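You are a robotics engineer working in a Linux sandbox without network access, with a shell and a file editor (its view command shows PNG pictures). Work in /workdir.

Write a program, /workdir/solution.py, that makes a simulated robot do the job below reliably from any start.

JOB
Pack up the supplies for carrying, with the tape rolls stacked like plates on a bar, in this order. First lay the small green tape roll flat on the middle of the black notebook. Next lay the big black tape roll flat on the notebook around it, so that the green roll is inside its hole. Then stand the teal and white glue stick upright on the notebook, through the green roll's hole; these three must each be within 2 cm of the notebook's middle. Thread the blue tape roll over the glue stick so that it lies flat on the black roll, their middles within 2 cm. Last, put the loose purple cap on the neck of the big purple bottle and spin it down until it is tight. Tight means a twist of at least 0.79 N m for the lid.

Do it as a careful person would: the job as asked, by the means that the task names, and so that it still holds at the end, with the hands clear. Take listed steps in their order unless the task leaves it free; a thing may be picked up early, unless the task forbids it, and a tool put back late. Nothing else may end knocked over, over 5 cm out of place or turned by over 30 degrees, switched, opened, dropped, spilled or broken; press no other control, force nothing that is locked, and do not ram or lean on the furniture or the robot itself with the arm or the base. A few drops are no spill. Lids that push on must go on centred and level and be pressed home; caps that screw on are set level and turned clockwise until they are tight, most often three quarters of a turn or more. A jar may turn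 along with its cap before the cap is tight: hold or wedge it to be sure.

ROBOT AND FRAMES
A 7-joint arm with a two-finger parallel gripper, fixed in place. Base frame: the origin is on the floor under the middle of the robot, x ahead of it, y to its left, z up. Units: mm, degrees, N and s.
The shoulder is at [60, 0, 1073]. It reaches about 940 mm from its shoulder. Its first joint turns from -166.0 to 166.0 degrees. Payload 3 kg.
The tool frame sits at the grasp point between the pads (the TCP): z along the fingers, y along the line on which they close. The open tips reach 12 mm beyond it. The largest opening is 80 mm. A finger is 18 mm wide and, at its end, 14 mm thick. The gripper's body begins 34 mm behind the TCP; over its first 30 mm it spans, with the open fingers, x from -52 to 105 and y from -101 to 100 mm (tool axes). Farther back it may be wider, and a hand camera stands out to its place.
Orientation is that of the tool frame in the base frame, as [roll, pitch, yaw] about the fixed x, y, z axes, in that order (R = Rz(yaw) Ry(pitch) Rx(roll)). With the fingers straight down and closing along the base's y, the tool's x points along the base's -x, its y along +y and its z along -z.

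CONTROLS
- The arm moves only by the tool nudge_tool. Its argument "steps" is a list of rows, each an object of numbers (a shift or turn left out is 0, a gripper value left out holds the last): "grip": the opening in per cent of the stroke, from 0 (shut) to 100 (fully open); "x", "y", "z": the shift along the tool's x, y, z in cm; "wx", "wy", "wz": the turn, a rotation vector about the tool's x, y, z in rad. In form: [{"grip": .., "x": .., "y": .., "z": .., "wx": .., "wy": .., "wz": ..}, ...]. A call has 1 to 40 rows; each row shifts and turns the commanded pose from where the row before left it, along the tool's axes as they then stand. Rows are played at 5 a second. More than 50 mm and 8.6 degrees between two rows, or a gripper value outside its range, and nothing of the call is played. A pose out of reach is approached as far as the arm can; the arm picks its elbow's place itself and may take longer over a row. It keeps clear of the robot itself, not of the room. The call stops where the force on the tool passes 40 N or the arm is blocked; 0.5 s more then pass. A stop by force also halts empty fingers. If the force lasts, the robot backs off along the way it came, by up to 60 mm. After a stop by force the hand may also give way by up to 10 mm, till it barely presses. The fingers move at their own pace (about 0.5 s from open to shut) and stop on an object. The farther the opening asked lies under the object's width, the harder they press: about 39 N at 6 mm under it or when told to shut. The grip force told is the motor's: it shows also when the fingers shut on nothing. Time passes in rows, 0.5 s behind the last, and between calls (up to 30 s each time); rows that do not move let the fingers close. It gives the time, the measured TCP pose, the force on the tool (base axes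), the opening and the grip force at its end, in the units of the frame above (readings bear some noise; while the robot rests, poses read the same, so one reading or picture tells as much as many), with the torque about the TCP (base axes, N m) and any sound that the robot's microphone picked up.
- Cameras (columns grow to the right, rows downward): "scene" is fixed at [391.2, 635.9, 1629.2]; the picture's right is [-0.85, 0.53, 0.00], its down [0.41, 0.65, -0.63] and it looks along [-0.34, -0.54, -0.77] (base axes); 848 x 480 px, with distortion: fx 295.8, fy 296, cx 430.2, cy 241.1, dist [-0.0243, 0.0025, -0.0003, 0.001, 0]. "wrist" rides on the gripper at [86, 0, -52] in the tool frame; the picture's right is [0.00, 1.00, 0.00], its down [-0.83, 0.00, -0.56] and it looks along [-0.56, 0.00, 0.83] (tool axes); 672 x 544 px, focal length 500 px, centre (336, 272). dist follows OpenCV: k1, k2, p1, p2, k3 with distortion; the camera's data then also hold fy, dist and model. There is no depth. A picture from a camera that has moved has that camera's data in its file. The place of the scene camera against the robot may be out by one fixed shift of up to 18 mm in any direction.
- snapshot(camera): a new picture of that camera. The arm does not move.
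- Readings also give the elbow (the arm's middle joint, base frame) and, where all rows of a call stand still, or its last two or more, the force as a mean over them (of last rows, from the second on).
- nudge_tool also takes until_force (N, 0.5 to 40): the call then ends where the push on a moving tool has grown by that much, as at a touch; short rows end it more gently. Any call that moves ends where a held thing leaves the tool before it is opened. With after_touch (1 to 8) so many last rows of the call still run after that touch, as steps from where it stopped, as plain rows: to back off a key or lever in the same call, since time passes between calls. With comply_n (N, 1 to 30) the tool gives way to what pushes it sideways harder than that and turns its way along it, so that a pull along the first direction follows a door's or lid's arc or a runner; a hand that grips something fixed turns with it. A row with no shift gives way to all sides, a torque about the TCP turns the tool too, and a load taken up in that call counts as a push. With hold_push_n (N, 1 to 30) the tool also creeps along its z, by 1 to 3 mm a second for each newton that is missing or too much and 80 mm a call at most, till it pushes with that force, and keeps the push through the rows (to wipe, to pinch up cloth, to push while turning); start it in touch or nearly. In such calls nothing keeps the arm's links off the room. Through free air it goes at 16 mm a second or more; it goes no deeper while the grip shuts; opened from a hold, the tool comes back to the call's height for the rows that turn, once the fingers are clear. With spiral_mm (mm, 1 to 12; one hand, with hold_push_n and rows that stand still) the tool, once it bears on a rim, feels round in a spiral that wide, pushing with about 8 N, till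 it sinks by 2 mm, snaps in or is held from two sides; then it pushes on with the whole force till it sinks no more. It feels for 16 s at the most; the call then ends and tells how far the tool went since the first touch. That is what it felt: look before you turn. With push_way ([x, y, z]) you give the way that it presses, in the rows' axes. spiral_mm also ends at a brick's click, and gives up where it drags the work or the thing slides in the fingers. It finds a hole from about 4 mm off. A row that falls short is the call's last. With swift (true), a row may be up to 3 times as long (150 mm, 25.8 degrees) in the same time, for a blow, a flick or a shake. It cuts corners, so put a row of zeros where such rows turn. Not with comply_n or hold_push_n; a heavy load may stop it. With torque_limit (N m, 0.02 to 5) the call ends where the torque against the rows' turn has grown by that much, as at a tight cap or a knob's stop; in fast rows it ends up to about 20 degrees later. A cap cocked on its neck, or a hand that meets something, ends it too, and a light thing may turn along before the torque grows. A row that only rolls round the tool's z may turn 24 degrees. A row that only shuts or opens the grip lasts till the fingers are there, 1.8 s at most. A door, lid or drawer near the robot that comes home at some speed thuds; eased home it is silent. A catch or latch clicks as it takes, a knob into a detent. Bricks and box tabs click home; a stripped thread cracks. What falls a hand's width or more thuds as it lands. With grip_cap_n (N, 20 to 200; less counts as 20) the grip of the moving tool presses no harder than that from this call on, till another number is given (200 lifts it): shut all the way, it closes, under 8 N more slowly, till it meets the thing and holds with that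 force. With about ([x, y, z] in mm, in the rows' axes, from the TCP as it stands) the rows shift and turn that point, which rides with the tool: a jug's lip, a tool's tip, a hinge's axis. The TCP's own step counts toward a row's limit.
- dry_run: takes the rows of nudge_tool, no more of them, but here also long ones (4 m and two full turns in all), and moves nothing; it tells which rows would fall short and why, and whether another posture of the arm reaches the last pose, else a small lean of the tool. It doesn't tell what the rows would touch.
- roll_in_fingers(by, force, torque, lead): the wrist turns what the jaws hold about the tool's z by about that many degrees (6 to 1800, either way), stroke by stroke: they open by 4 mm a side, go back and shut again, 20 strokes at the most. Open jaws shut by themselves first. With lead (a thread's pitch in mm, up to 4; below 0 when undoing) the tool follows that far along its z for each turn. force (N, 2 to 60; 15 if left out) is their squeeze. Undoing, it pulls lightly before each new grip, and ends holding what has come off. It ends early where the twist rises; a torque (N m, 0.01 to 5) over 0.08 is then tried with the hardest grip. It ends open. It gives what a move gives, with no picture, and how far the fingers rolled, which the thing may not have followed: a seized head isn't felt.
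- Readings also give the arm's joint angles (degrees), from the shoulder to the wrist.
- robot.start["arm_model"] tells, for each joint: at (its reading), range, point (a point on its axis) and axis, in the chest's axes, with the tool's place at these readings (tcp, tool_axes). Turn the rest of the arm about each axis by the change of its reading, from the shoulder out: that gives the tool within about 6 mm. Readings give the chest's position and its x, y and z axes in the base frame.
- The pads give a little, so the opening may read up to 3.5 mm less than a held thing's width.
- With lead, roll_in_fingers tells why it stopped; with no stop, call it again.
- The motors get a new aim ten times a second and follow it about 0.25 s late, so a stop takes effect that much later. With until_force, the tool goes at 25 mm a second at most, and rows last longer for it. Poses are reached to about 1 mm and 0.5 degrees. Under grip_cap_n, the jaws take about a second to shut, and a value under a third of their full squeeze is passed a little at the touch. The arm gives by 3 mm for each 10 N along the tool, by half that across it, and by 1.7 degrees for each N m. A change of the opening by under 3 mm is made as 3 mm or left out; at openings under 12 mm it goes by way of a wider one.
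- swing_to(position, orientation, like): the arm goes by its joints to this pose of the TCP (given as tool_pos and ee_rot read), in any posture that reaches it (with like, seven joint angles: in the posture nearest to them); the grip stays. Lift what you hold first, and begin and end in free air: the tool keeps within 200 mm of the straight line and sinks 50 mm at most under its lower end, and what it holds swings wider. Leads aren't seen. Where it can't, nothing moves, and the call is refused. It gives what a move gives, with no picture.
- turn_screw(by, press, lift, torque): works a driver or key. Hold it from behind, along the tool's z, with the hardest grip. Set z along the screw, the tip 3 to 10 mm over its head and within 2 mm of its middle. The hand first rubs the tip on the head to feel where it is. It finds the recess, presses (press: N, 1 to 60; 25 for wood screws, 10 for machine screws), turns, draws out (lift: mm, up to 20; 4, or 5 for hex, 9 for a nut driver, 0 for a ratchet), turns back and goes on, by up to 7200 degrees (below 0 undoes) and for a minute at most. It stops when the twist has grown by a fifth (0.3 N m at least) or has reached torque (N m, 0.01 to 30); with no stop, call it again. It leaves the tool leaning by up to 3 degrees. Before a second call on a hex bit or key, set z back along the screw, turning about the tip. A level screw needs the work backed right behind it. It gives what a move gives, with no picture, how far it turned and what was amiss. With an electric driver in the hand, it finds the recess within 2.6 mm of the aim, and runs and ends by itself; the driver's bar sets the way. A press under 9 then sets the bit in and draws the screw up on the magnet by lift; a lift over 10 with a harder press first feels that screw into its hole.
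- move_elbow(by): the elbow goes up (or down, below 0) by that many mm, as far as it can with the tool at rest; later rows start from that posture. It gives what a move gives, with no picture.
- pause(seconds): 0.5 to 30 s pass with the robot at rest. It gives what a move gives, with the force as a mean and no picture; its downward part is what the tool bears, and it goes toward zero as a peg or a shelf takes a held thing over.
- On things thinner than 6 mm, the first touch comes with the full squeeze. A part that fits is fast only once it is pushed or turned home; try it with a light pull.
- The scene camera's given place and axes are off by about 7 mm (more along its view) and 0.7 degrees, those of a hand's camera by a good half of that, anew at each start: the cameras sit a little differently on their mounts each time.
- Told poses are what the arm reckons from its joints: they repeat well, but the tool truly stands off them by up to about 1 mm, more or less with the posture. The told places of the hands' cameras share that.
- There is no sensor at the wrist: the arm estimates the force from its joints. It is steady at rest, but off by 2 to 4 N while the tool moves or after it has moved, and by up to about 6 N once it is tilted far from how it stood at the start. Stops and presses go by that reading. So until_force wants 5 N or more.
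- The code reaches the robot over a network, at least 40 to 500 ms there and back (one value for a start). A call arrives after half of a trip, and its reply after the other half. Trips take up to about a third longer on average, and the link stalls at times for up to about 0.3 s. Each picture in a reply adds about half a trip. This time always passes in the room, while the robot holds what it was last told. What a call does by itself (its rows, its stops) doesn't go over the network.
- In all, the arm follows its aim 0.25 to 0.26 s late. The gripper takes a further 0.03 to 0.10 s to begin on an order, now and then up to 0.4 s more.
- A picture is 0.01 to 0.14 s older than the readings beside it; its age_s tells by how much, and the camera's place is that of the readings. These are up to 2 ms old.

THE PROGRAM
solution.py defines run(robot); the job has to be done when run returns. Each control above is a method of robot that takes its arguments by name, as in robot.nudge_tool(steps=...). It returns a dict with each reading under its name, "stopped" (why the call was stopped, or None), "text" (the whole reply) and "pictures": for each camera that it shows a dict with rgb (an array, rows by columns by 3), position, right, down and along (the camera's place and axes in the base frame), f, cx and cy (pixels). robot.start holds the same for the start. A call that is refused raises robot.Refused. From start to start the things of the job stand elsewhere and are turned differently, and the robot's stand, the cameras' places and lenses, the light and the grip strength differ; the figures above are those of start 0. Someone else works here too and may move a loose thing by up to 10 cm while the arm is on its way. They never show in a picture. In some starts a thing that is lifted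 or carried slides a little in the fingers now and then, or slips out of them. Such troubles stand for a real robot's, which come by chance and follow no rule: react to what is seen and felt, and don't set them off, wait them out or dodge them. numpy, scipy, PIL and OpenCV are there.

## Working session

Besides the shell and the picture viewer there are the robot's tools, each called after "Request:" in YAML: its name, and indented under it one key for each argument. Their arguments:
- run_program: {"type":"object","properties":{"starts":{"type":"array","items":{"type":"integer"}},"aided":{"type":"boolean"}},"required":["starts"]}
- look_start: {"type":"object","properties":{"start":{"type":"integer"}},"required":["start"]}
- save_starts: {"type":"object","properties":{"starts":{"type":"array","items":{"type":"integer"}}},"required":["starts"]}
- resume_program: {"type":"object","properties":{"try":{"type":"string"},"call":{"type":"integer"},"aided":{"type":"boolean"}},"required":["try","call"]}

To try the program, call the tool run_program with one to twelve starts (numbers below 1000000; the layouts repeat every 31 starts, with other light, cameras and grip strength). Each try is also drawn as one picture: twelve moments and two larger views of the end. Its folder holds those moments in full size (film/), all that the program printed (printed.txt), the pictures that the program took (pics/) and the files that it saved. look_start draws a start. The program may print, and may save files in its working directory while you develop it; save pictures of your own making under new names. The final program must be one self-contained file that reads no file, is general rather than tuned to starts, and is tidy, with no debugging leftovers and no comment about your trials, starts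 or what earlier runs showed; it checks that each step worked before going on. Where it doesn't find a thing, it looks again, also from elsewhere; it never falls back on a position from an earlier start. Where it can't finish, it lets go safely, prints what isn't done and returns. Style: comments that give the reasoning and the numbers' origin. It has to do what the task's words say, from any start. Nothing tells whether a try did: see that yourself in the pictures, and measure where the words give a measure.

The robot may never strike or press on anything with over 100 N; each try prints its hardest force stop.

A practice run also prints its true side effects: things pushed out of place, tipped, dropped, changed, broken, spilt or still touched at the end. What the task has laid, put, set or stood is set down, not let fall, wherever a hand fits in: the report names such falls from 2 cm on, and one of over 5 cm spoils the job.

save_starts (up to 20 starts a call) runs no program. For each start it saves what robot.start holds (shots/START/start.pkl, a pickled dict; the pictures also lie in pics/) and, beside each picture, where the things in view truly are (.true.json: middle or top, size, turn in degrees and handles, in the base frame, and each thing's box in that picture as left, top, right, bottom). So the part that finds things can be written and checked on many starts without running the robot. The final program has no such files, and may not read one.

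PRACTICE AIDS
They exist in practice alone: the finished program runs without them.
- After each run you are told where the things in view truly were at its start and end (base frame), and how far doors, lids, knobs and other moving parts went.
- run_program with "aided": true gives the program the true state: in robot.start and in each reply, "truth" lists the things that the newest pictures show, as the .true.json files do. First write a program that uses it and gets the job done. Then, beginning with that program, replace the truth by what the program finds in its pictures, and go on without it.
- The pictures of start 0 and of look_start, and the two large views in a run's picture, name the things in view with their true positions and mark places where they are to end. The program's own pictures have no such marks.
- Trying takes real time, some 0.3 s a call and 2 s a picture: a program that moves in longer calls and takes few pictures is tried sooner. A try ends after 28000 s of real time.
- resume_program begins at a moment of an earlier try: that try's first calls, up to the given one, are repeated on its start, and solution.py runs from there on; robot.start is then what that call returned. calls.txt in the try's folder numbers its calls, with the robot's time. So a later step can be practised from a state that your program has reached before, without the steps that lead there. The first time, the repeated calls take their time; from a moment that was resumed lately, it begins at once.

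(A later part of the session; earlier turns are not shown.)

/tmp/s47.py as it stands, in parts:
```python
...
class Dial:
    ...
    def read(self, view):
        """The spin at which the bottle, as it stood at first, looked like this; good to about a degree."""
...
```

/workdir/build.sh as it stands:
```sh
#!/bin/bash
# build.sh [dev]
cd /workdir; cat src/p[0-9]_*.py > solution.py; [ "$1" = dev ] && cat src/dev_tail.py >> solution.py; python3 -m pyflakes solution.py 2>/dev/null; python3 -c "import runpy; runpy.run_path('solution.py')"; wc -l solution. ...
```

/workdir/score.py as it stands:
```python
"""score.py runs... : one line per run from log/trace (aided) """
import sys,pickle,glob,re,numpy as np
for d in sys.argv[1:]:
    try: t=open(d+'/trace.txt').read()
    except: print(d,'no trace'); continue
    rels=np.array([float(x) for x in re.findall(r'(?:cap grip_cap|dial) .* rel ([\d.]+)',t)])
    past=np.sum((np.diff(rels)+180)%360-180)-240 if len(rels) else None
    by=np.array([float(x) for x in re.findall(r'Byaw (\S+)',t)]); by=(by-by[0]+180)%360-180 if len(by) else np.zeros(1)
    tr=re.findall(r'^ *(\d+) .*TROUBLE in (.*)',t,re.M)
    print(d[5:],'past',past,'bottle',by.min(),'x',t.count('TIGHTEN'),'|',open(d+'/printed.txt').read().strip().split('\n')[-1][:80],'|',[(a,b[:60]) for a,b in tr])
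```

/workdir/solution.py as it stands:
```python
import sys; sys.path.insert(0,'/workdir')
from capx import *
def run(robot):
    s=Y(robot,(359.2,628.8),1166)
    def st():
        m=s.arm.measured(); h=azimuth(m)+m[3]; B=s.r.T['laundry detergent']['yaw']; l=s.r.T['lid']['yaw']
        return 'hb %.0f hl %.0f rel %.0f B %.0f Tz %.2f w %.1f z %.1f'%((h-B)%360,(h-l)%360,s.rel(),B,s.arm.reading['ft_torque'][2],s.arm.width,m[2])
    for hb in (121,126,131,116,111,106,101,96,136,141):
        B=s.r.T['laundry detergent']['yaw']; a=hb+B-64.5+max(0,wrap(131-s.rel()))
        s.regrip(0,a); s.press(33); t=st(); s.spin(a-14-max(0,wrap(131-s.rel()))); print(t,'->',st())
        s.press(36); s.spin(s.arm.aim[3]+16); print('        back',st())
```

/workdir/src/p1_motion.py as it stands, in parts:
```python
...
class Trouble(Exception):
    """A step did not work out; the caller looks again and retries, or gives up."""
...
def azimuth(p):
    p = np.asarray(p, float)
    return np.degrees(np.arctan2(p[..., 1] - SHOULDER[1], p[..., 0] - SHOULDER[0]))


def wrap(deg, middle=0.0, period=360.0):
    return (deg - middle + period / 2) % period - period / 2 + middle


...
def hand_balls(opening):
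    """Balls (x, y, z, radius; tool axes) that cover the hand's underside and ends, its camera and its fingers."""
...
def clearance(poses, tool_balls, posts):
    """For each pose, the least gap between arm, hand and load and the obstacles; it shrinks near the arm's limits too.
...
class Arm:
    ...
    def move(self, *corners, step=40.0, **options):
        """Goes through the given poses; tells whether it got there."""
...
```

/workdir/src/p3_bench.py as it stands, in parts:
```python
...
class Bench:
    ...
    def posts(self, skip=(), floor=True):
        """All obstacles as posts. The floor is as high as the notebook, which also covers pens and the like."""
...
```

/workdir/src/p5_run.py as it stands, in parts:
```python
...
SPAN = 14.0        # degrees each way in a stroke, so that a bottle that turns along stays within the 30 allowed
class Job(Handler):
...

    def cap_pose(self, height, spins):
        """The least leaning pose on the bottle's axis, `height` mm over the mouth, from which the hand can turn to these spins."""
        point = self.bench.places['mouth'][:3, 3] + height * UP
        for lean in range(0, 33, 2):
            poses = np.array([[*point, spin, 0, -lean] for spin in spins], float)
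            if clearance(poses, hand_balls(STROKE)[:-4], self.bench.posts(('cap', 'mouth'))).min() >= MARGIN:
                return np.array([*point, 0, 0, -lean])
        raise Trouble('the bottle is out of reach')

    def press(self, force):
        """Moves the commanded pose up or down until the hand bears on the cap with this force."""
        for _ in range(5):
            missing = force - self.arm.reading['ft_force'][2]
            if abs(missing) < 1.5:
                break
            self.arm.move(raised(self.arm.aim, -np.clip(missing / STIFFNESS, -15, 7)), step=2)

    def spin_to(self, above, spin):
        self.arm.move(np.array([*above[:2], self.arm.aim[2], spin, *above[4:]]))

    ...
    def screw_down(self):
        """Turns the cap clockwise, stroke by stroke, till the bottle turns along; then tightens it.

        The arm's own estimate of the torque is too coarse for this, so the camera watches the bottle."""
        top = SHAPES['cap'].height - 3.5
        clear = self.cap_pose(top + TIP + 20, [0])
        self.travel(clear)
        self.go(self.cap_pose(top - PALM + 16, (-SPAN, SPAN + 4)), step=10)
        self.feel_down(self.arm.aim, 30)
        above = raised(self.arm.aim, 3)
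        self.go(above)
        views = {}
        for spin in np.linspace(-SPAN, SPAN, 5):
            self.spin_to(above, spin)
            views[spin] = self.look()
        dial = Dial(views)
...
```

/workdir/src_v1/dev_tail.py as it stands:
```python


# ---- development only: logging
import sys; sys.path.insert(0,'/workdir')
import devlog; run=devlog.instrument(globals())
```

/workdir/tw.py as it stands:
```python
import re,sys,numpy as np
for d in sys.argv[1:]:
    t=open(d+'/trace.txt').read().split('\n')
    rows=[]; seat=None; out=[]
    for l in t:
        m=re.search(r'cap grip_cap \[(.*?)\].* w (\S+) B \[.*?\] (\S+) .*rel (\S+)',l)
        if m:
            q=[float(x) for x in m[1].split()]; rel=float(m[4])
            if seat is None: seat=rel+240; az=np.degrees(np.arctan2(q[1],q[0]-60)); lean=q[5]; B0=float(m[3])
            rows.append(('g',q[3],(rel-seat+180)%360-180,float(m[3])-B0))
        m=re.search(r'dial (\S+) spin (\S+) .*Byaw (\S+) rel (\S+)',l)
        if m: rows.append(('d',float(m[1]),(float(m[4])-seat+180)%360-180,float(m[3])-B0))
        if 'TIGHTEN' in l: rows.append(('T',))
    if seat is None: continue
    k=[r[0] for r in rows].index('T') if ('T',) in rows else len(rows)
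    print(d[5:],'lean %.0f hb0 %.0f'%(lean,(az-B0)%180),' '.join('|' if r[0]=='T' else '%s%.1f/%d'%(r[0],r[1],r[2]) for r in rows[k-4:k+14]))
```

```bash
cd /workdir && python3 - <<'EOF'
s=open('src/p5_run.py').read()
old=s[s.index("    def cap_pose(self"):s.index("    def press(self")]
new='''    def cap_pose(self, height):
        """The least leaning pose on the bottle's axis, `height` mm over the mouth, with room for a stroke each way."""
        mouth = self.bench.places['mouth']
        point = mouth[:3, 3] + height * UP
        # An upright hand's tips reach well under the cap; on the bottle's broad sides they have most room there.
        broadside = wrap(azimuth(mouth[:3, 0] + SHOULDER) - azimuth(point), 20, 180)
        for spin, lean in [(broadside, 0)] + [(0, lean) for lean in range(4, 33, 2)]:
            poses = np.array([[*point, spin + side * (SPAN + 4), 0, -lean] for side in (-1, 1)])
            if clearance(poses, hand_balls(STROKE)[:-4], self.bench.posts(('cap', 'mouth'))).min() >= MARGIN:
                return poses.mean(0)
        raise Trouble('the bottle is out of reach')

'''
s=s.replace(old,new)
s=s.replace("self.arm.move(np.array([*above[:2], self.arm.aim[2], spin, *above[4:]]))","self.arm.move(np.array([*above[:2], self.arm.aim[2], above[3] + spin, *above[4:]]))")
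s=s.replace("clear = self.cap_pose(top + TIP + 20, [0])","clear = self.cap_pose(top + TIP + 20)")
s=s.replace("self.go(self.cap_pose(top - PALM + 16, (-SPAN, SPAN + 4)), step=10)","self.go(self.cap_pose(top - PALM + 16), step=10)")
open('src/p5_run.py','w').write(s)
EOF
cat mode.txt; ./build.sh dev
```

```text
1318 solution.py
```

Request:
run_program:
  starts: [47,20,21,22,23]
  aided: true

```text
start 47: the program ran to its end; ended at 689 s after 351 calls; force stops 3, the hardest at 40 N; side effects: none; picture: runs/052_start47/film.png
truly, at the start (base frame, mm): insulating tape middle [261.0, 480.0, 919.0], turned 164.0 degrees; notebook middle [545.0, 403.0, 916.0], turned 45.0 degrees; duct tape middle [717.0, 302.0, 934.0], turned 115.0 degrees; glue stick middle [401.0, 343.0, 958.0], turned 26.0 degrees; masking tape middle [697.0, 79.0, 922.0], turned -117.0 degrees; laundry detergent middle [359.0, 629.0, 1051.0], turned -46.0 degrees
truly, at the end (base frame, mm): insulating tape middle [547.0, 405.0, 932.0], turned 152.0 degrees; notebook middle [545.0, 403.0, 916.0], turned 45.0 degrees; duct tape middle [547.0, 405.0, 947.0], turned 140.0 degrees; glue stick middle [548.0, 406.0, 971.0], turned 14.0 degrees; masking tape middle [553.0, 397.0, 983.0], turned -87.0 degrees; laundry detergent middle [359.0, 629.0, 1051.0], turned -46.0 degrees; lid middle [359.0, 629.0, 1177.0], turned 167.0 degrees; pencil middle [658.0, 488.0, 914.0], turned 127.0 degrees; tape measure middle [517.0, 643.0, 943.0], turned 115.0 degrees; marker pen middle [700.0, 544.0, 919.0], turned 142.0 degrees
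truly, parts that move: tool drawer slides from 0 (shut) to 420 (open) mm: 0 at the start, 0 to 0 on the way, 0 at the end; tape drawer slides from 0 (shut) to 420 (open) mm: 0 at the start, 0 to 0 on the way, 0 at the end
Done.

start 20: the program ran to its end; ended at 428 s after 284 calls; force stops 1, the hardest at 40 N; side effects: none; picture: runs/052_start20/film.png
truly, at the start (base frame, mm): insulating tape middle [316.0, 457.0, 919.0], turned 177.0 degrees; notebook middle [586.0, 348.0, 916.0], turned 147.0 degrees; duct tape middle [660.0, 169.0, 934.0], turned -52.0 degrees; glue stick middle [511.0, 213.0, 958.0], turned -61.0 degrees; masking tape middle [837.0, -58.0, 922.0], turned 90.0 degrees; laundry detergent middle [456.0, 542.0, 1051.0], turned 117.0 degrees
truly, at the end (base frame, mm): insulating tape middle [584.0, 351.0, 932.0], turned 153.0 degrees; notebook middle [586.0, 348.0, 916.0], turned 147.0 degrees; duct tape middle [581.0, 350.0, 947.0], turned 31.0 degrees; glue stick middle [584.0, 351.0, 971.0], turned -49.0 degrees; masking tape middle [575.0, 354.0, 983.0], turned 152.0 degrees; laundry detergent middle [457.0, 542.0, 1051.0], turned 117.0 degrees; lid middle [457.0, 541.0, 1177.0], turned 118.0 degrees; pencil middle [693.0, 452.0, 914.0], turned 127.0 degrees; tape measure middle [552.0, 608.0, 943.0], turned 115.0 degrees; marker pen middle [735.0, 509.0, 919.0], turned 142.0 degrees
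truly, parts that move: tool drawer slides from 0 (shut) to 420 (open) mm: 0 at the start, 0 to 0 on the way, 0 at the end; kettle switch turns from 0 (shut) to 14 (open) degrees: 0 at the start, 0 to 0 on the way, 0 at the end
Done.

start 21: the program ran to its end; ended at 507 s after 283 calls; force stops 0; side effects: none; picture: runs/052_start21/film.png
truly, at the start (base frame, mm): insulating tape middle [286.0, 393.0, 919.0], turned -83.0 degrees; notebook middle [497.0, 285.0, 916.0], turned -134.0 degrees; duct tape middle [791.0, 271.0, 934.0], turned -165.0 degrees; glue stick middle [700.0, 45.0, 958.0], turned -177.0 degrees; masking tape middle [859.0, 20.0, 922.0], turned -27.0 degrees; laundry detergent middle [395.0, 484.0, 1051.0], turned -41.0 degrees
truly, at the end (base frame, mm): insulating tape middle [496.0, 285.0, 932.0], turned -95.0 degrees; notebook middle [497.0, 285.0, 916.0], turned -134.0 degrees; duct tape middle [495.0, 287.0, 947.0], turned -141.0 degrees; glue stick middle [496.0, 286.0, 971.0], turned -153.0 degrees; masking tape middle [487.0, 289.0, 983.0], turned -15.0 degrees; laundry detergent middle [395.0, 485.0, 1051.0], turned -40.0 degrees; pencil middle [658.0, 417.0, 914.0], turned 127.0 degrees; tape measure middle [517.0, 573.0, 943.0], turned 115.0 degrees
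truly, parts that move: tool drawer slides from 0 (shut) to 420 (open) mm: 0 at the start, 0 to 0 on the way, 0 at the end; kettle switch turns from 0 (shut) to 14 (open) degrees: 0 at the start, 0 to 0 on the way, 0 at the end; kettle lid turns from 0 (shut) to 82 (open) degrees: -0 at the start, -0 to -0 on the way, -0 at the end; tape drawer slides from 0 (shut) to 420 (open) mm: 0 at the start, 0 to 0 on the way, 0 at the end
Done.

start 22: the program ran to its end; ended at 470 s after 271 calls; force stops 0; side effects: none; picture: runs/052_start22/film.png
truly, at the start (base frame, mm): insulating tape middle [460.0, 306.0, 919.0], turned 37.0 degrees; notebook middle [509.0, 438.0, 916.0], turned 45.0 degrees; duct tape middle [746.0, 358.0, 934.0], turned 158.0 degrees; glue stick middle [713.0, 212.0, 958.0], turned -131.0 degrees; masking tape middle [827.0, 97.0, 922.0], turned -37.0 degrees; laundry detergent middle [284.0, 493.0, 1051.0], turned -137.0 degrees
truly, at the end (base frame, mm): insulating tape middle [512.0, 442.0, 932.0], turned 73.0 degrees; notebook middle [509.0, 438.0, 916.0], turned 45.0 degrees; duct tape middle [512.0, 442.0, 947.0], turned -116.0 degrees; glue stick middle [512.0, 442.0, 971.0], turned -108.0 degrees; masking tape middle [506.0, 434.0, 983.0], turned 58.0 degrees; laundry detergent middle [283.0, 492.0, 1051.0], turned -137.0 degrees; lid middle [283.0, 492.0, 1177.0], turned 118.0 degrees; pencil middle [622.0, 523.0, 914.0], turned 127.0 degrees; tape measure middle [481.0, 679.0, 943.0], turned 115.0 degrees; marker pen middle [665.0, 580.0, 919.0], turned 142.0 degrees
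truly, parts that move: kettle switch turns from 0 (shut) to 14 (open) degrees: 0 at the start, 0 to 0 on the way, 0 at the end; kettle lid turns from 0 (shut) to 82 (open) degrees: -0 at the start, -0 to -0 on the way, -0 at the end; tool drawer slides from 0 (shut) to 420 (open) mm: 0 at the start, 0 to 0 on the way, 0 at the end; tape drawer slides from 0 (shut) to 420 (open) mm: 0 at the start, 0 to 0 on the way, 0 at the end
Done.

start 23: the program ran to its end; ended at 484 s after 285 calls; force stops 0; side effects: none; picture: runs/052_start23/film.png
truly, at the start (base frame, mm): insulating tape middle [274.0, 436.0, 919.0], turned 150.0 degrees; notebook middle [543.0, 321.0, 916.0], turned 40.0 degrees; duct tape middle [721.0, 105.0, 934.0], turned 66.0 degrees; glue stick middle [585.0, 132.0, 958.0], turned -171.0 degrees; masking tape middle [818.0, -50.0, 922.0], turned -44.0 degrees; laundry detergent middle [311.0, 636.0, 1051.0], turned 137.0 degrees
truly, at the end (base frame, mm): insulating tape middle [544.0, 322.0, 932.0], turned 54.0 degrees; notebook middle [543.0, 321.0, 916.0], turned 40.0 degrees; duct tape middle [545.0, 321.0, 947.0], turned 65.0 degrees; glue stick middle [545.0, 322.0, 971.0], turned -135.0 degrees; masking tape middle [541.0, 313.0, 983.0], turned -69.0 degrees; laundry detergent middle [312.0, 636.0, 1051.0], turned 137.0 degrees; pencil middle [658.0, 417.0, 914.0], turned 127.0 degrees; lid middle [312.0, 636.0, 1177.0], turned 167.0 degrees; tape measure middle [516.0, 573.0, 943.0], turned 115.0 degrees; marker pen middle [700.0, 474.0, 919.0], turned 142.0 degrees
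truly, parts that move: tool drawer slides from 0 (shut) to 420 (open) mm: 0 at the start, 0 to 0 on the way, 0 at the end; kettle switch turns from 0 (shut) to 14 (open) degrees: 0 at the start, 0 to 0 on the way, 0 at the end; tape drawer slides from 0 (shut) to 420 (open) mm: 0 at the start, 0 to 0 on the way, 0 at the end
Done.
```

```bash
cd /workdir; python3 score.py runs/052*; python3 tw.py runs/052*; grep -v "see \|travel\|cap grip\|dial" runs/052_start21/trace.txt | cut -c1-170 | head -80
```

```text
052_start20 past 22.0 bottle -17.0 x 2 | Done. | []
052_start21 past 23.0 bottle -23.0 x 2 | Done. | []
052_start22 past 23.0 bottle -17.0 x 2 | Done. | []
052_start23 past 22.0 bottle -17.0 x 2 | Done. | []
052_start47 past 23.0 bottle -25.0 x 4 | Done. | []
052_start20 lean -0 hb0 117 g84.0/-45 d-14.0/-17 g84.2/-17 d-10.5/8 | g80.1/7 d2.2/16 d-3.8/20 | g79.9/20 d10.5/21 d8.8/22
052_start21 lean -0 hb0 96 g94.3/-19 d-13.5/8 g94.6/8 d10.8/13 | g90.4/13 d5.2/17 d0.0/22 | g90.5/22 d10.8/22 d9.5/23
052_start22 lean -0 hb0 23 g-8.1/-45 d-13.5/-18 g-7.9/-18 d-10.8/8 | g-11.8/8 d2.2/14 d-3.0/22 | g-12.0/22 d9.8/22 d7.5/23
052_start23 lean -0 hb0 111 g86.0/-45 d-13.8/-17 g85.9/-17 d-10.8/7 | g81.9/7 d2.8/15 d0.2/20 | g82.0/20 d10.2/20 d5.8/22
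052_start47 lean -0 hb0 111 g81.4/-18 d-12.0/8 g81.5/8 d12.5/12 | g77.3/11 d7.5/14 d3.5/18 | g77.4/18 d10.5/18 d10.5/20 | g77.3/20 d10.2/20 d9.5/22 | g77.3/21
  15   19.2 sweep 7 elbow -0 [-54.9, -20.5, -0.1, 93.5, -0.1, 109.1, 0.2]
  25   32.6 sweep 5 elbow -2 [74.7, 5.1, 5.7, 73.1, -0.4, 103.8, 0.1]
  25   32.6 sweep 0 elbow -2 [74.7, 5.1, 5.7, 73.1, -0.4, 103.8, 0.1]
  25   32.6 survey [-3.6  1.2  6. ] 908.7247522802642
  25   32.6 TAKE green
  25   32.6 grasp green [283.5 400.4 923.7  -0.8   0.    0. ] gap 27
  36   65.4   load green [0.2 0.  7.2] tilt 0 w 60.8 err [ 0.1  0.8 -2.1] ttilt 0
  38   68.5   load green [0.2 0.  7.2] tilt 1 w 60.8 err [ 0.4  0.9 -1.6] ttilt 0
  40   70.6   load green [0.2 0.  7.2] tilt 1 w 60.8 err [ 0.9  1.2 -2.5] ttilt 0
  41   72.2 place green [496.6 286.2 939.3  14.8  -0.2  -0. ] gap 35
  42   75.7 touch -1.5 z 937.8 [1.5, -2.4, 2.2]
  42   75.7 LET_GO
  46   79.7 TAKE black
  46   79.7 grasp black [763.2 307.2 944.7  24.4   0.    0. ] gap 31
  57   94.4   load black [ -0.2 -48.3  14.3] tilt 0 w 20.2 err [ 1.2 -0.1 -3. ] ttilt 0
  59   97.8   load black [ -0.2 -48.3  14.3] tilt 1 w 20.2 err [ 1.7  0.7 -2.5] ttilt 0
  61  100.5   load black [ -0.2 -48.3  14.3] tilt 0 w 20.2 err [ 1.4  0.8 -2.7] ttilt 0
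  62  102.0 place black [449.9 301.  960.5  34.3  -0.4   0.1] gap 48
  63  105.8 touch -1.6 z 958.9 [-0.4, -2.6, -0.6]
  63  105.8 LET_GO
  67  109.9 TAKE glue
  67  109.9 grasp glue [710.6  47.1 980.7  31.9   0.    0. ] gap 76
  78  125.4   load glue [-1.5  0.  24.4] tilt 1 w 24.1 err [ 0.3  1.  -0.4] ttilt 0
  80  129.1   load glue [-1.5  0.  24.4] tilt 0 w 24.1 err [ 0.5  1.  -0.9] ttilt 0
  82  131.4   load glue [-1.5  0.  24.4] tilt 0 w 24.1 err [ 0.5  1.  -1.2] ttilt 0
  83  133.0 place glue [495.5 286.2 995.5  26.7  -0.3   0.1] gap 40
  84  137.8 touch 0.0 z 995.5 [0.5, -2.9, 1.5]
  84  137.8 LET_GO
  88  142.2 TAKE blue
  88  142.2 grasp blue [826.3  46.8 928.7  56.5   0.    0. ] gap 30
  99  157.6   load blue [ -0.8 -47.2  10.6] tilt 1 w 18.4 err [ 0.8  0.3 -2.7] ttilt 0
 101  161.7   load blue [ -0.8 -47.2  10.6] tilt 1 w 18.4 err [ 1.1  0.8 -2.9] ttilt 0
 103  164.5   load blue [ -0.8 -47.2  10.6] tilt 1 w 18.4 err [ 0.6  0.5 -2.7] ttilt 0
 104  166.1 place blue [442.5 304.  993.3  33.5  -0.4   0.3] gap 48
 105  171.0 touch -2.3 z 991.0 [-0.4, -3.3, 3.5]
 105  171.0 LET_GO
 109  175.0 TAKE cap
 109  175.0 grasp cap [215.8 545.5 930.7  33.9   0.    0. ] gap 12
 120  193.1   load cap [-1.4  0.   1.9] tilt 0 w 57.4 err [-0.2  0.9 -1.2] ttilt 0
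 122  197.6   load cap [-1.4  0.   1.9] tilt 1 w 57.4 err [-0.   1.4 -0.7] ttilt 1
 124  199.5   load cap [-1.4  0.   1.9] tilt 1 w 57.4 err [ 0.2  1.1 -0.6] ttilt 1
 125  200.9 place cap [ 394.6  483.8 1180.5   28.7    0.3   -0. ] gap 12
 126  205.1 touch 0.0 z 1180.5 [2.1, -3.8, 2.0]
 126  205.1 LET_GO
 128  208.0 SCREW_DOWN
 131  214.6 touch -15.7 z 1164.9 [0.7, -2.2, 3.0]
 229  345.9 TIGHTEN
 250  419.3 TIGHTEN
 276  498.4 HUNT blue
 279  503.9 HUNT glue
```

Request:
run_program:
  starts: [25,26,27,28,29,30,31,32,33,34,38,39]
  aided: true

```text
start 25: the program ran to its end; ended at 438 s after 303 calls; force stops 3, the hardest at 40 N; side effects: none; picture: runs/053_start25/film.png
truly, at the start (base frame, mm): insulating tape middle [457.0, 297.0, 919.0], turned 167.0 degrees; notebook middle [540.0, 448.0, 916.0], turned 47.0 degrees; duct tape middle [778.0, 356.0, 934.0], turned 130.0 degrees; glue stick middle [546.0, 229.0, 958.0], turned -161.0 degrees; masking tape middle [669.0, 81.0, 922.0], turned 25.0 degrees; laundry detergent middle [315.0, 665.0, 1051.0], turned 125.0 degrees
truly, at the end (base frame, mm): insulating tape middle [549.0, 448.0, 932.0], turned 167.0 degrees; notebook middle [540.0, 448.0, 916.0], turned 46.0 degrees; duct tape middle [548.0, 446.0, 947.0], turned 142.0 degrees; glue stick middle [550.0, 449.0, 971.0], turned -148.0 degrees; masking tape middle [556.0, 443.0, 983.0], turned 62.0 degrees; laundry detergent middle [316.0, 667.0, 1051.0], turned 125.0 degrees; lid middle [316.0, 667.0, 1177.0], turned -180.0 degrees; pencil middle [658.0, 488.0, 914.0], turned 127.0 degrees; tape measure middle [516.0, 644.0, 943.0], turned 115.0 degrees; marker pen middle [700.0, 544.0, 919.0], turned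 142.0 degrees
truly, parts that move: tool drawer slides from 0 (shut) to 420 (open) mm: 0 at the start, 0 to 0 on the way, 0 at the end; tape drawer slides from 0 (shut) to 420 (open) mm: 0 at the start, 0 to 0 on the way, 0 at the end
Done.

start 26: the program ran to its end; ended at 647 s after 340 calls; force stops 5, the hardest at 40 N; side effects: none; picture: runs/053_start26/film.png
truly, at the start (base frame, mm): insulating tape middle [400.0, 466.0, 919.0], turned 50.0 degrees; notebook middle [443.0, 320.0, 916.0], turned -45.0 degrees; duct tape middle [655.0, 260.0, 934.0], turned 42.0 degrees; glue stick middle [594.0, 136.0, 958.0], turned -80.0 degrees; masking tape middle [778.0, 91.0, 922.0], turned -33.0 degrees; laundry detergent middle [269.0, 502.0, 1051.0], turned -148.0 degrees
truly, at the end (base frame, mm): insulating tape middle [445.0, 317.0, 932.0], turned -2.0 degrees; notebook middle [443.0, 320.0, 916.0], turned -45.0 degrees; duct tape middle [442.0, 317.0, 947.0], turned 77.0 degrees; glue stick middle [444.0, 318.0, 971.0], turned -55.0 degrees; masking tape middle [451.0, 309.0, 983.0], turned 0.0 degrees; laundry detergent middle [267.0, 501.0, 1051.0], turned -149.0 degrees; lid middle [267.0, 501.0, 1177.0], turned 174.0 degrees; pencil middle [622.0, 453.0, 914.0], turned 127.0 degrees; tape measure middle [481.0, 608.0, 943.0], turned 115.0 degrees
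truly, parts that move: kettle switch turns from 0 (shut) to 14 (open) degrees: 0 at the start, 0 to 0 on the way, 0 at the end; kettle lid turns from 0 (shut) to 82 (open) degrees: -0 at the start, -0 to -0 on the way, -0 at the end
Done.

start 27: the program ran to its end; ended at 459 s after 287 calls; force stops 0; side effects: none; picture: runs/053_start27/film.png
truly, at the start (base frame, mm): insulating tape middle [382.0, 433.0, 919.0], turned -30.0 degrees; notebook middle [587.0, 366.0, 916.0], turned -45.0 degrees; duct tape middle [810.0, 241.0, 934.0], turned -146.0 degrees; glue stick middle [683.0, 223.0, 958.0], turned -168.0 degrees; masking tape middle [744.0, 78.0, 922.0], turned 154.0 degrees; laundry detergent middle [483.0, 571.0, 1051.0], turned 142.0 degrees
truly, at the end (base frame, mm): insulating tape middle [587.0, 366.0, 932.0], turned -55.0 degrees; notebook middle [587.0, 366.0, 916.0], turned -45.0 degrees; duct tape middle [584.0, 364.0, 947.0], turned -148.0 degrees; glue stick middle [587.0, 367.0, 971.0], turned -157.0 degrees; masking tape middle [574.0, 367.0, 983.0], turned -156.0 degrees; laundry detergent middle [481.0, 567.0, 1051.0], turned 142.0 degrees; lid middle [481.0, 567.0, 1177.0], turned 108.0 degrees; pencil middle [728.0, 488.0, 914.0], turned 127.0 degrees; tape measure middle [587.0, 644.0, 943.0], turned 115.0 degrees
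truly, parts that move: tool drawer slides from 0 (shut) to 420 (open) mm: 0 at the start, 0 to 0 on the way, 0 at the end; tape drawer slides from 0 (shut) to 420 (open) mm: 0 at the start, 0 to 0 on the way, 0 at the end
Done.

start 28: the program crashed; ended at 350 s after 199 calls; force stops 0; side effects: none; picture: runs/053_start28/film.png
truly, at the start (base frame, mm): insulating tape middle [221.0, 446.0, 919.0], turned 58.0 degrees; notebook middle [455.0, 307.0, 916.0], turned 122.0 degrees; duct tape middle [752.0, 275.0, 934.0], turned 120.0 degrees; glue stick middle [593.0, 153.0, 958.0], turned 172.0 degrees; masking tape middle [839.0, 66.0, 922.0], turned -149.0 degrees; laundry detergent middle [361.0, 544.0, 1051.0], turned 45.0 degrees
truly, at the end (base frame, mm): notebook middle [455.0, 307.0, 916.0], turned 122.0 degrees; duct tape middle [459.0, 313.0, 947.0], turned 12.0 degrees; glue stick middle [455.0, 313.0, 971.0], turned -164.0 degrees; masking tape middle [453.0, 323.0, 983.0], turned -43.0 degrees; laundry detergent middle [361.0, 544.0, 1051.0], turned 45.0 degrees; lid middle [178.0, 576.0, 939.0], turned 30.0 degrees
truly, parts that move: tool drawer slides from 0 (shut) to 420 (open) mm: 0 at the start, 0 to 0 on the way, 0 at the end; kettle lid turns from 0 (shut) to 82 (open) degrees: -0 at the start, -0 to -0 on the way, -0 at the end; kettle switch turns from 0 (shut) to 14 (open) degrees: 0 at the start, 0 to 0 on the way, 0 at the end
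Trouble: stopped in row 13: the held thing left the tool; the commanded pose is now the measured one
Trouble: stopped in row 7: the held thing left the tool; the commanded pose is now the measured one
Traceback (most recent call last):
  File "/workdir/devlog.py", line 85, in run
    try: run0(S['spy'])
         ~~~~^^^^^^^^^^
  File "solution.py", line 1304, in run
    if not job.step():
           ~~~~~~~~^^
  File "solution.py", line 1256, in step
    self.hunt(name)
    ~~~~~~~~~^^^^^^
  File "/workdir/devlog.py", line 18, in g
    try: r=f(self,*a,**k)
           ~^^^^^^^^^^^^^
  File "solution.py", line 929, in hunt
    if not self.bench.find_afar(name, views, TILTS[name]):
           ~~~~~~~~~~~~~~~~~~~~^^^^^^^^^^^^^^^^^^^^^^^^^^
  File "/workdir/devlog.py", line 22, in g
    if after: after(self,r,*a,**k)
              ~~~~~^^^^^^^^^^^^^^^
TypeError: instrument.<locals>.found() takes 4 positional arguments but 5 were given

start 29: the program ran to its end; ended at 148 s after 100 calls; force stops 1, the hardest at 40 N; side effects: none; picture: runs/053_start29/film.png
truly, at the start (base frame, mm): insulating tape middle [338.0, 335.0, 919.0], turned 61.0 degrees; notebook middle [497.0, 296.0, 916.0], turned 130.0 degrees; duct tape middle [823.0, 325.0, 934.0], turned -28.0 degrees; glue stick middle [599.0, 129.0, 958.0], turned 167.0 degrees; masking tape middle [759.0, -7.0, 922.0], turned 177.0 degrees; laundry detergent middle [417.0, 461.0, 1051.0], turned -125.0 degrees
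truly, at the end (base frame, mm): insulating tape middle [350.0, 330.0, 919.0], turned 64.0 degrees; notebook middle [498.0, 296.0, 916.0], turned 130.0 degrees; duct tape middle [823.0, 325.0, 934.0], turned -28.0 degrees; glue stick middle [599.0, 129.0, 958.0], turned 167.0 degrees; masking tape middle [759.0, -7.0, 922.0], turned 177.0 degrees; laundry detergent middle [417.0, 461.0, 1051.0], turned -125.0 degrees; lid middle [212.0, 537.0, 930.0], turned 45.0 degrees; tape measure middle [516.0, 573.0, 943.0], turned 115.0 degrees; pencil middle [658.0, 417.0, 914.0], turned 127.0 degrees; marker pen middle [700.0, 474.0, 919.0], turned 142.0 degrees
Trouble: stopped in row 4: the held thing left the tool; the commanded pose is now the measured one
Trouble: the fingers met something on the way to the green tape roll
Trouble: the fingers met something on the way to the green tape roll
Trouble: the fingers met something on the way to the green tape roll
Trouble: the fingers met something on the way to the green tape roll
Trouble: the fingers met something on the way to the green tape roll
Not done: the green tape roll is not in its place; the black tape roll is not in its place; the glue stick is not in its place; the blue tape roll is not in its place; the cap is not screwed on tight

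start 30: the program ran to its end; ended at 474 s after 290 calls; force stops 0; side effects: none; picture: runs/053_start30/film.png
truly, at the start (base frame, mm): insulating tape middle [209.0, 532.0, 919.0], turned 67.0 degrees; notebook middle [453.0, 417.0, 916.0], turned 80.0 degrees; duct tape middle [740.0, 369.0, 934.0], turned -31.0 degrees; glue stick middle [525.0, 216.0, 958.0], turned 21.0 degrees; masking tape middle [774.0, 163.0, 922.0], turned -161.0 degrees; laundry detergent middle [361.0, 615.0, 1051.0], turned 45.0 degrees
truly, at the end (base frame, mm): insulating tape middle [453.0, 421.0, 932.0], turned 43.0 degrees; notebook middle [453.0, 417.0, 916.0], turned 80.0 degrees; duct tape middle [453.0, 422.0, 947.0], turned -6.0 degrees; glue stick middle [453.0, 423.0, 971.0], turned 46.0 degrees; masking tape middle [442.0, 426.0, 983.0], turned -112.0 degrees; laundry detergent middle [359.0, 615.0, 1051.0], turned 45.0 degrees; lid middle [359.0, 615.0, 1177.0], turned 117.0 degrees; pencil middle [622.0, 523.0, 914.0], turned 127.0 degrees; tape measure middle [481.0, 679.0, 943.0], turned 115.0 degrees
truly, parts that move: tool drawer slides from 0 (shut) to 420 (open) mm: 0 at the start, 0 to 0 on the way, 0 at the end; kettle switch turns from 0 (shut) to 14 (open) degrees: 0 at the start, 0 to 0 on the way, 0 at the end; kettle lid turns from 0 (shut) to 82 (open) degrees: -0 at the start, -0 to -0 on the way, -0 at the end; tape drawer slides from 0 (shut) to 420 (open) mm: 0 at the start, 0 to 0 on the way, 0 at the end
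Done.

start 31: the program ran to its end; ended at 498 s after 295 calls; force stops 3, the hardest at 40 N; side effects: none; picture: runs/053_start31/film.png
truly, at the start (base frame, mm): insulating tape middle [561.0, 507.0, 919.0], turned 52.0 degrees; notebook middle [494.0, 353.0, 916.0], turned 45.0 degrees; duct tape middle [720.0, 127.0, 934.0], turned -78.0 degrees; glue stick middle [837.0, 267.0, 958.0], turned 46.0 degrees; masking tape middle [889.0, 30.0, 922.0], turned -123.0 degrees; laundry detergent middle [342.0, 543.0, 1051.0], turned -14.0 degrees
truly, at the end (base frame, mm): insulating tape middle [495.0, 358.0, 932.0], turned 75.0 degrees; notebook middle [494.0, 353.0, 916.0], turned 45.0 degrees; duct tape middle [495.0, 358.0, 947.0], turned -41.0 degrees; glue stick middle [495.0, 358.0, 971.0], turned 82.0 degrees; masking tape middle [487.0, 364.0, 983.0], turned -85.0 degrees; laundry detergent middle [344.0, 543.0, 1051.0], turned -13.0 degrees; lid middle [344.0, 543.0, 1177.0], turned 167.0 degrees
truly, parts that move: kettle switch turns from 0 (shut) to 14 (open) degrees: 0 at the start, 0 to 0 on the way, 0 at the end
Done.

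start 32: the program ran to its end; ended at 1741 s after 915 calls; force stops 18, the hardest at 40 N; side effects: none; picture: runs/053_start32/film.png
truly, at the start (base frame, mm): insulating tape middle [168.0, 478.0, 919.0], turned -134.0 degrees; notebook middle [463.0, 357.0, 916.0], turned 149.0 degrees; duct tape middle [769.0, 321.0, 934.0], turned 165.0 degrees; glue stick middle [526.0, 195.0, 958.0], turned -96.0 degrees; masking tape middle [817.0, 30.0, 922.0], turned -175.0 degrees; laundry detergent middle [349.0, 572.0, 1051.0], turned -51.0 degrees
truly, at the end (base frame, mm): notebook middle [463.0, 357.0, 916.0], turned 149.0 degrees; duct tape middle [461.0, 359.0, 947.0], turned -171.0 degrees; glue stick middle [462.0, 361.0, 971.0], turned -72.0 degrees; masking tape middle [453.0, 367.0, 983.0], turned -123.0 degrees; laundry detergent middle [354.0, 567.0, 1051.0], turned -53.0 degrees; lid middle [354.0, 567.0, 1177.0], turned 82.0 degrees; tape measure middle [481.0, 608.0, 943.0], turned 115.0 degrees; door key middle [369.0, 697.0, 911.0], turned 75.0 degrees
truly, parts that move: tool drawer slides from 0 (shut) to 420 (open) mm: 0 at the start, 0 to 0 on the way, 0 at the end; kettle lid turns from 0 (shut) to 82 (open) degrees: -0 at the start, -0 to -0 on the way, -0 at the end; kettle switch turns from 0 (shut) to 14 (open) degrees: 0 at the start, 0 to 0 on the way, 0 at the end; tape drawer slides from 0 (shut) to 420 (open) mm: 0 at the start, 0 to 0 on the way, 0 at the end
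Trouble: the green tape roll is not properly in the hand
Trouble: the glue stick did not come to lie in its place
Trouble: the cap is not tight yet
Trouble: the cap is not tight yet
Trouble: the cap is not tight yet
Trouble: the cap is not tight yet
Trouble: the cap is not tight yet
Not done: the cap is not screwed on tight

start 33: the program ran to its end; ended at 586 s after 351 calls; force stops 6, the hardest at 40 N; side effects: none; picture: runs/053_start33/film.png
truly, at the start (base frame, mm): insulating tape middle [505.0, 420.0, 919.0], turned -72.0 degrees; notebook middle [652.0, 215.0, 916.0], turned 137.0 degrees; duct tape middle [824.0, 329.0, 934.0], turned -169.0 degrees; glue stick middle [438.0, 286.0, 958.0], turned -156.0 degrees; masking tape middle [782.0, 37.0, 922.0], turned -89.0 degrees; laundry detergent middle [325.0, 483.0, 1051.0], turned -110.0 degrees
truly, at the end (base frame, mm): insulating tape middle [648.0, 218.0, 932.0], turned -24.0 degrees; notebook middle [652.0, 214.0, 916.0], turned 137.0 degrees; duct tape middle [651.0, 218.0, 947.0], turned -134.0 degrees; glue stick middle [648.0, 219.0, 971.0], turned -180.0 degrees; masking tape middle [655.0, 210.0, 983.0], turned -67.0 degrees; laundry detergent middle [325.0, 483.0, 1051.0], turned -111.0 degrees; pencil middle [658.0, 417.0, 914.0], turned 127.0 degrees; lid middle [325.0, 483.0, 1177.0], turned 177.0 degrees; marker pen middle [700.0, 474.0, 919.0], turned 142.0 degrees
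truly, parts that move: kettle lid turns from 0 (shut) to 82 (open) degrees: -0 at the start, -0 to -0 on the way, -0 at the end; kettle switch turns from 0 (shut) to 14 (open) degrees: 0 at the start, 0 to 0 on the way, 0 at the end
Done.

start 34: the program ran to its end; ended at 800 s after 485 calls; force stops 0; side effects: none; picture: runs/053_start34/film.png
truly, at the start (base frame, mm): insulating tape middle [209.0, 462.0, 919.0], turned 56.0 degrees; notebook middle [400.0, 374.0, 916.0], turned 23.0 degrees; duct tape middle [700.0, 345.0, 934.0], turned -47.0 degrees; glue stick middle [726.0, 211.0, 958.0], turned -64.0 degrees; masking tape middle [609.0, 100.0, 922.0], turned -122.0 degrees; laundry detergent middle [294.0, 627.0, 1051.0], turned -27.0 degrees
truly, at the end (base frame, mm): insulating tape middle [403.0, 374.0, 932.0], turned 8.0 degrees; notebook middle [400.0, 374.0, 916.0], turned 23.0 degrees; duct tape middle [405.0, 374.0, 947.0], turned 10.0 degrees; glue stick middle [403.0, 372.0, 971.0], turned 50.0 degrees; masking tape middle [394.0, 374.0, 983.0], turned -86.0 degrees; laundry detergent middle [295.0, 625.0, 1051.0], turned -27.0 degrees; pencil middle [588.0, 488.0, 914.0], turned 128.0 degrees; tape measure middle [446.0, 643.0, 943.0], turned 115.0 degrees
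truly, parts that move: tool drawer slides from 0 (shut) to 420 (open) mm: 0 at the start, 0 to 0 on the way, 0 at the end; tape drawer slides from 0 (shut) to 420 (open) mm: 0 at the start, 0 to 0 on the way, 0 at the end
Trouble: stopped in row 3: the held thing left the tool; the commanded pose is now the measured one
Trouble: stopped in row 3: the held thing left the tool; the commanded pose is now the measured one
Trouble: the stack has been disturbed
Done.

start 38: the program ran to its end; ended at 1812 s after 826 calls; force stops 18, the hardest at 40 N; side effects: none; picture: runs/053_start38/film.png
truly, at the start (base frame, mm): insulating tape middle [214.0, 469.0, 919.0], turned 92.0 degrees; notebook middle [483.0, 303.0, 916.0], turned 61.0 degrees; duct tape middle [833.0, 61.0, 934.0], turned -147.0 degrees; glue stick middle [535.0, 140.0, 958.0], turned -129.0 degrees; masking tape middle [711.0, 166.0, 922.0], turned 77.0 degrees; laundry detergent middle [361.0, 544.0, 1051.0], turned 45.0 degrees
truly, at the end (base frame, mm): insulating tape middle [483.0, 308.0, 932.0], turned 68.0 degrees; notebook middle [483.0, 303.0, 916.0], turned 61.0 degrees; duct tape middle [483.0, 309.0, 947.0], turned -110.0 degrees; glue stick middle [484.0, 307.0, 971.0], turned -106.0 degrees; masking tape middle [489.0, 301.0, 983.0], turned 89.0 degrees; laundry detergent middle [364.0, 548.0, 1051.0], turned 44.0 degrees; lid middle [364.0, 548.0, 1177.0], turned 130.0 degrees; door key middle [369.0, 697.0, 911.0], turned 75.0 degrees
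truly, parts that move: tool drawer slides from 0 (shut) to 420 (open) mm: 0 at the start, 0 to 0 on the way, 0 at the end
Trouble: the cap is not tight yet
Trouble: the cap is not tight yet
Trouble: the cap is not tight yet
Trouble: the cap is not tight yet
Trouble: the cap is not tight yet
Not done: the cap is not screwed on tight

start 39: the program ran to its end; ended at 551 s after 291 calls; force stops 2, the hardest at 40 N; side effects: none; picture: runs/053_start39/film.png
truly, at the start (base frame, mm): insulating tape middle [218.0, 359.0, 919.0], turned 140.0 degrees; notebook middle [427.0, 294.0, 916.0], turned -31.0 degrees; duct tape middle [776.0, 321.0, 934.0], turned -102.0 degrees; glue stick middle [537.0, 118.0, 958.0], turned -64.0 degrees; masking tape middle [661.0, -29.0, 922.0], turned 136.0 degrees; laundry detergent middle [187.0, 677.0, 1051.0], turned -51.0 degrees
truly, at the end (base frame, mm): insulating tape middle [430.0, 293.0, 932.0], turned 128.0 degrees; notebook middle [427.0, 294.0, 916.0], turned -31.0 degrees; duct tape middle [428.0, 294.0, 947.0], turned -92.0 degrees; glue stick middle [430.0, 294.0, 971.0], turned -40.0 degrees; masking tape middle [419.0, 296.0, 983.0], turned -178.0 degrees; laundry detergent middle [187.0, 677.0, 1051.0], turned -52.0 degrees; pencil middle [587.0, 417.0, 914.0], turned 127.0 degrees; tape measure middle [446.0, 573.0, 943.0], turned 115.0 degrees
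truly, parts that move: tool drawer slides from 0 (shut) to 420 (open) mm: 0 at the start, 0 to 0 on the way, 0 at the end; kettle switch turns from 0 (shut) to 14 (open) degrees: 0 at the start, 0 to 0 on the way, 0 at the end
Done.
```

```bash
cd /workdir; python3 score.py runs/053* | cut -c1-200; python3 tw.py runs/053*
```

```text
053_start25 past 21.0 bottle -25.0 x 2 | Done. | []
053_start26 past 23.0 bottle -24.0 x 4 | Done. | []
053_start27 past 20.0 bottle -16.0 x 2 | Done. | []
053_start28 past None bottle 0.0 x 0 | TypeError: instrument.<locals>.found() takes 4 positional arguments but 5 were g | [('102', 'travel stopped in row 13: the held thing left the tool; the '), ('13
053_start29 past None bottle 0.0 x 0 | Not done: the green tape roll is not in its place; the black tape roll is not in | [('36', 'take stopped in row 4: the held thing left the tool; the com'), ('48'
053_start30 past 24.0 bottle -25.0 x 2 | Done. | []
053_start31 past 23.0 bottle -24.0 x 2 | Done. | []
053_start32 past 21.0 bottle -29.0 x 20 | Not done: the cap is not screwed on tight | [('36', 'check_load the green tape roll is not properly in the hand'), ('37', 'put_back stopped in row 1: the held
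053_start33 past 22.0 bottle -26.0 x 4 | Done. | []
053_start34 past 22.0 bottle -27.0 x 3 | Done. | [('95', 'travel stopped in row 3: the held thing left the tool; the c'), ('149', 'take stopped in row 3: the held thing left the tool; the com'), ('168
053_start38 past 22.0 bottle -28.0 x 20 | Not done: the cap is not screwed on tight | [('364', 'screw_down the cap is not tight yet'), ('482', 'screw_down the cap is not tight yet'), ('592', 'screw_do
053_start39 past 22.0 bottle -26.0 x 2 | Done. | []
053_start25 lean 0 hb0 124 g68.8/-19 d-13.2/8 g68.7/8 d11.5/10 | g64.9/10 d7.0/14 d4.2/19 | g64.8/19 d10.0/20 d5.8/21
053_start26 lean -0 hb0 36 g-13.5/-19 d-12.8/8 g-13.3/8 d11.2/11 | g-17.2/11 d4.8/16 d6.2/16 | g-17.4/16 d10.8/17 d6.8/21 | g-17.2/21 d9.8/21 d6.5/23 | g-17.4/22
053_start27 lean -0 hb0 92 g104.3/-46 d-12.5/-18 g104.3/-18 d-8.0/5 | g100.3/5 d2.5/12 d-6.2/18 | g100.3/18 d10.2/19 d9.2/20
053_start30 lean -0 hb0 19 g-6.0/-17 d-11.8/8 g-6.1/8 d11.8/12 | g-9.7/12 d5.5/16 d-2.2/22 | g-9.7/23 d10.2/22 d8.5/24
053_start31 lean 0 hb0 77 g115.4/-17 d-12.5/10 g115.3/10 d11.8/13 | g111.7/12 d7.5/16 d5.0/20 | g111.2/21 d9.2/20 d4.2/23
053_start32 lean -0 hb0 114 g70.8/-18 d-11.5/8 g70.8/8 d13.0/11 | g67.0/11 d4.2/16 d7.5/13 | g66.9/13 d8.2/15 d10.0/12 | g66.8/13 d9.5/13 d6.0/16 | g66.7/17
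053_start33 lean -0 hb0 171 g20.7/-18 d-11.0/6 g20.7/6 d12.5/10 | g16.7/10 d5.5/15 d11.0/9 | g17.0/9 d5.8/14 d3.8/17 | g16.7/17 d9.5/17 d7.5/21 | g16.7/20
053_start34 lean -0 hb0 97 g96.4/-17 d-11.5/9 g96.3/9 d13.2/11 | g92.4/11 d6.0/16 d2.5/21 | g92.3/21 d10.0/22 d8.2/22 | g92.3/22 d9.8/22 d6.8/22
053_start38 lean -0 hb0 16 g-7.3/-18 d-12.5/8 g-7.1/8 d12.2/11 | g-11.0/11 d4.2/17 d7.8/12 | g-11.1/13 d7.2/16 d8.5/14 | g-11.1/14 d9.5/14 d6.5/18 | g-11.0/18
053_start39 lean -0 hb0 130 g58.5/-17 d-11.8/8 g58.6/8 d12.2/12 | g54.5/12 d6.0/15 d-1.0/20 | g54.2/20 d9.8/20 d7.8/22
```

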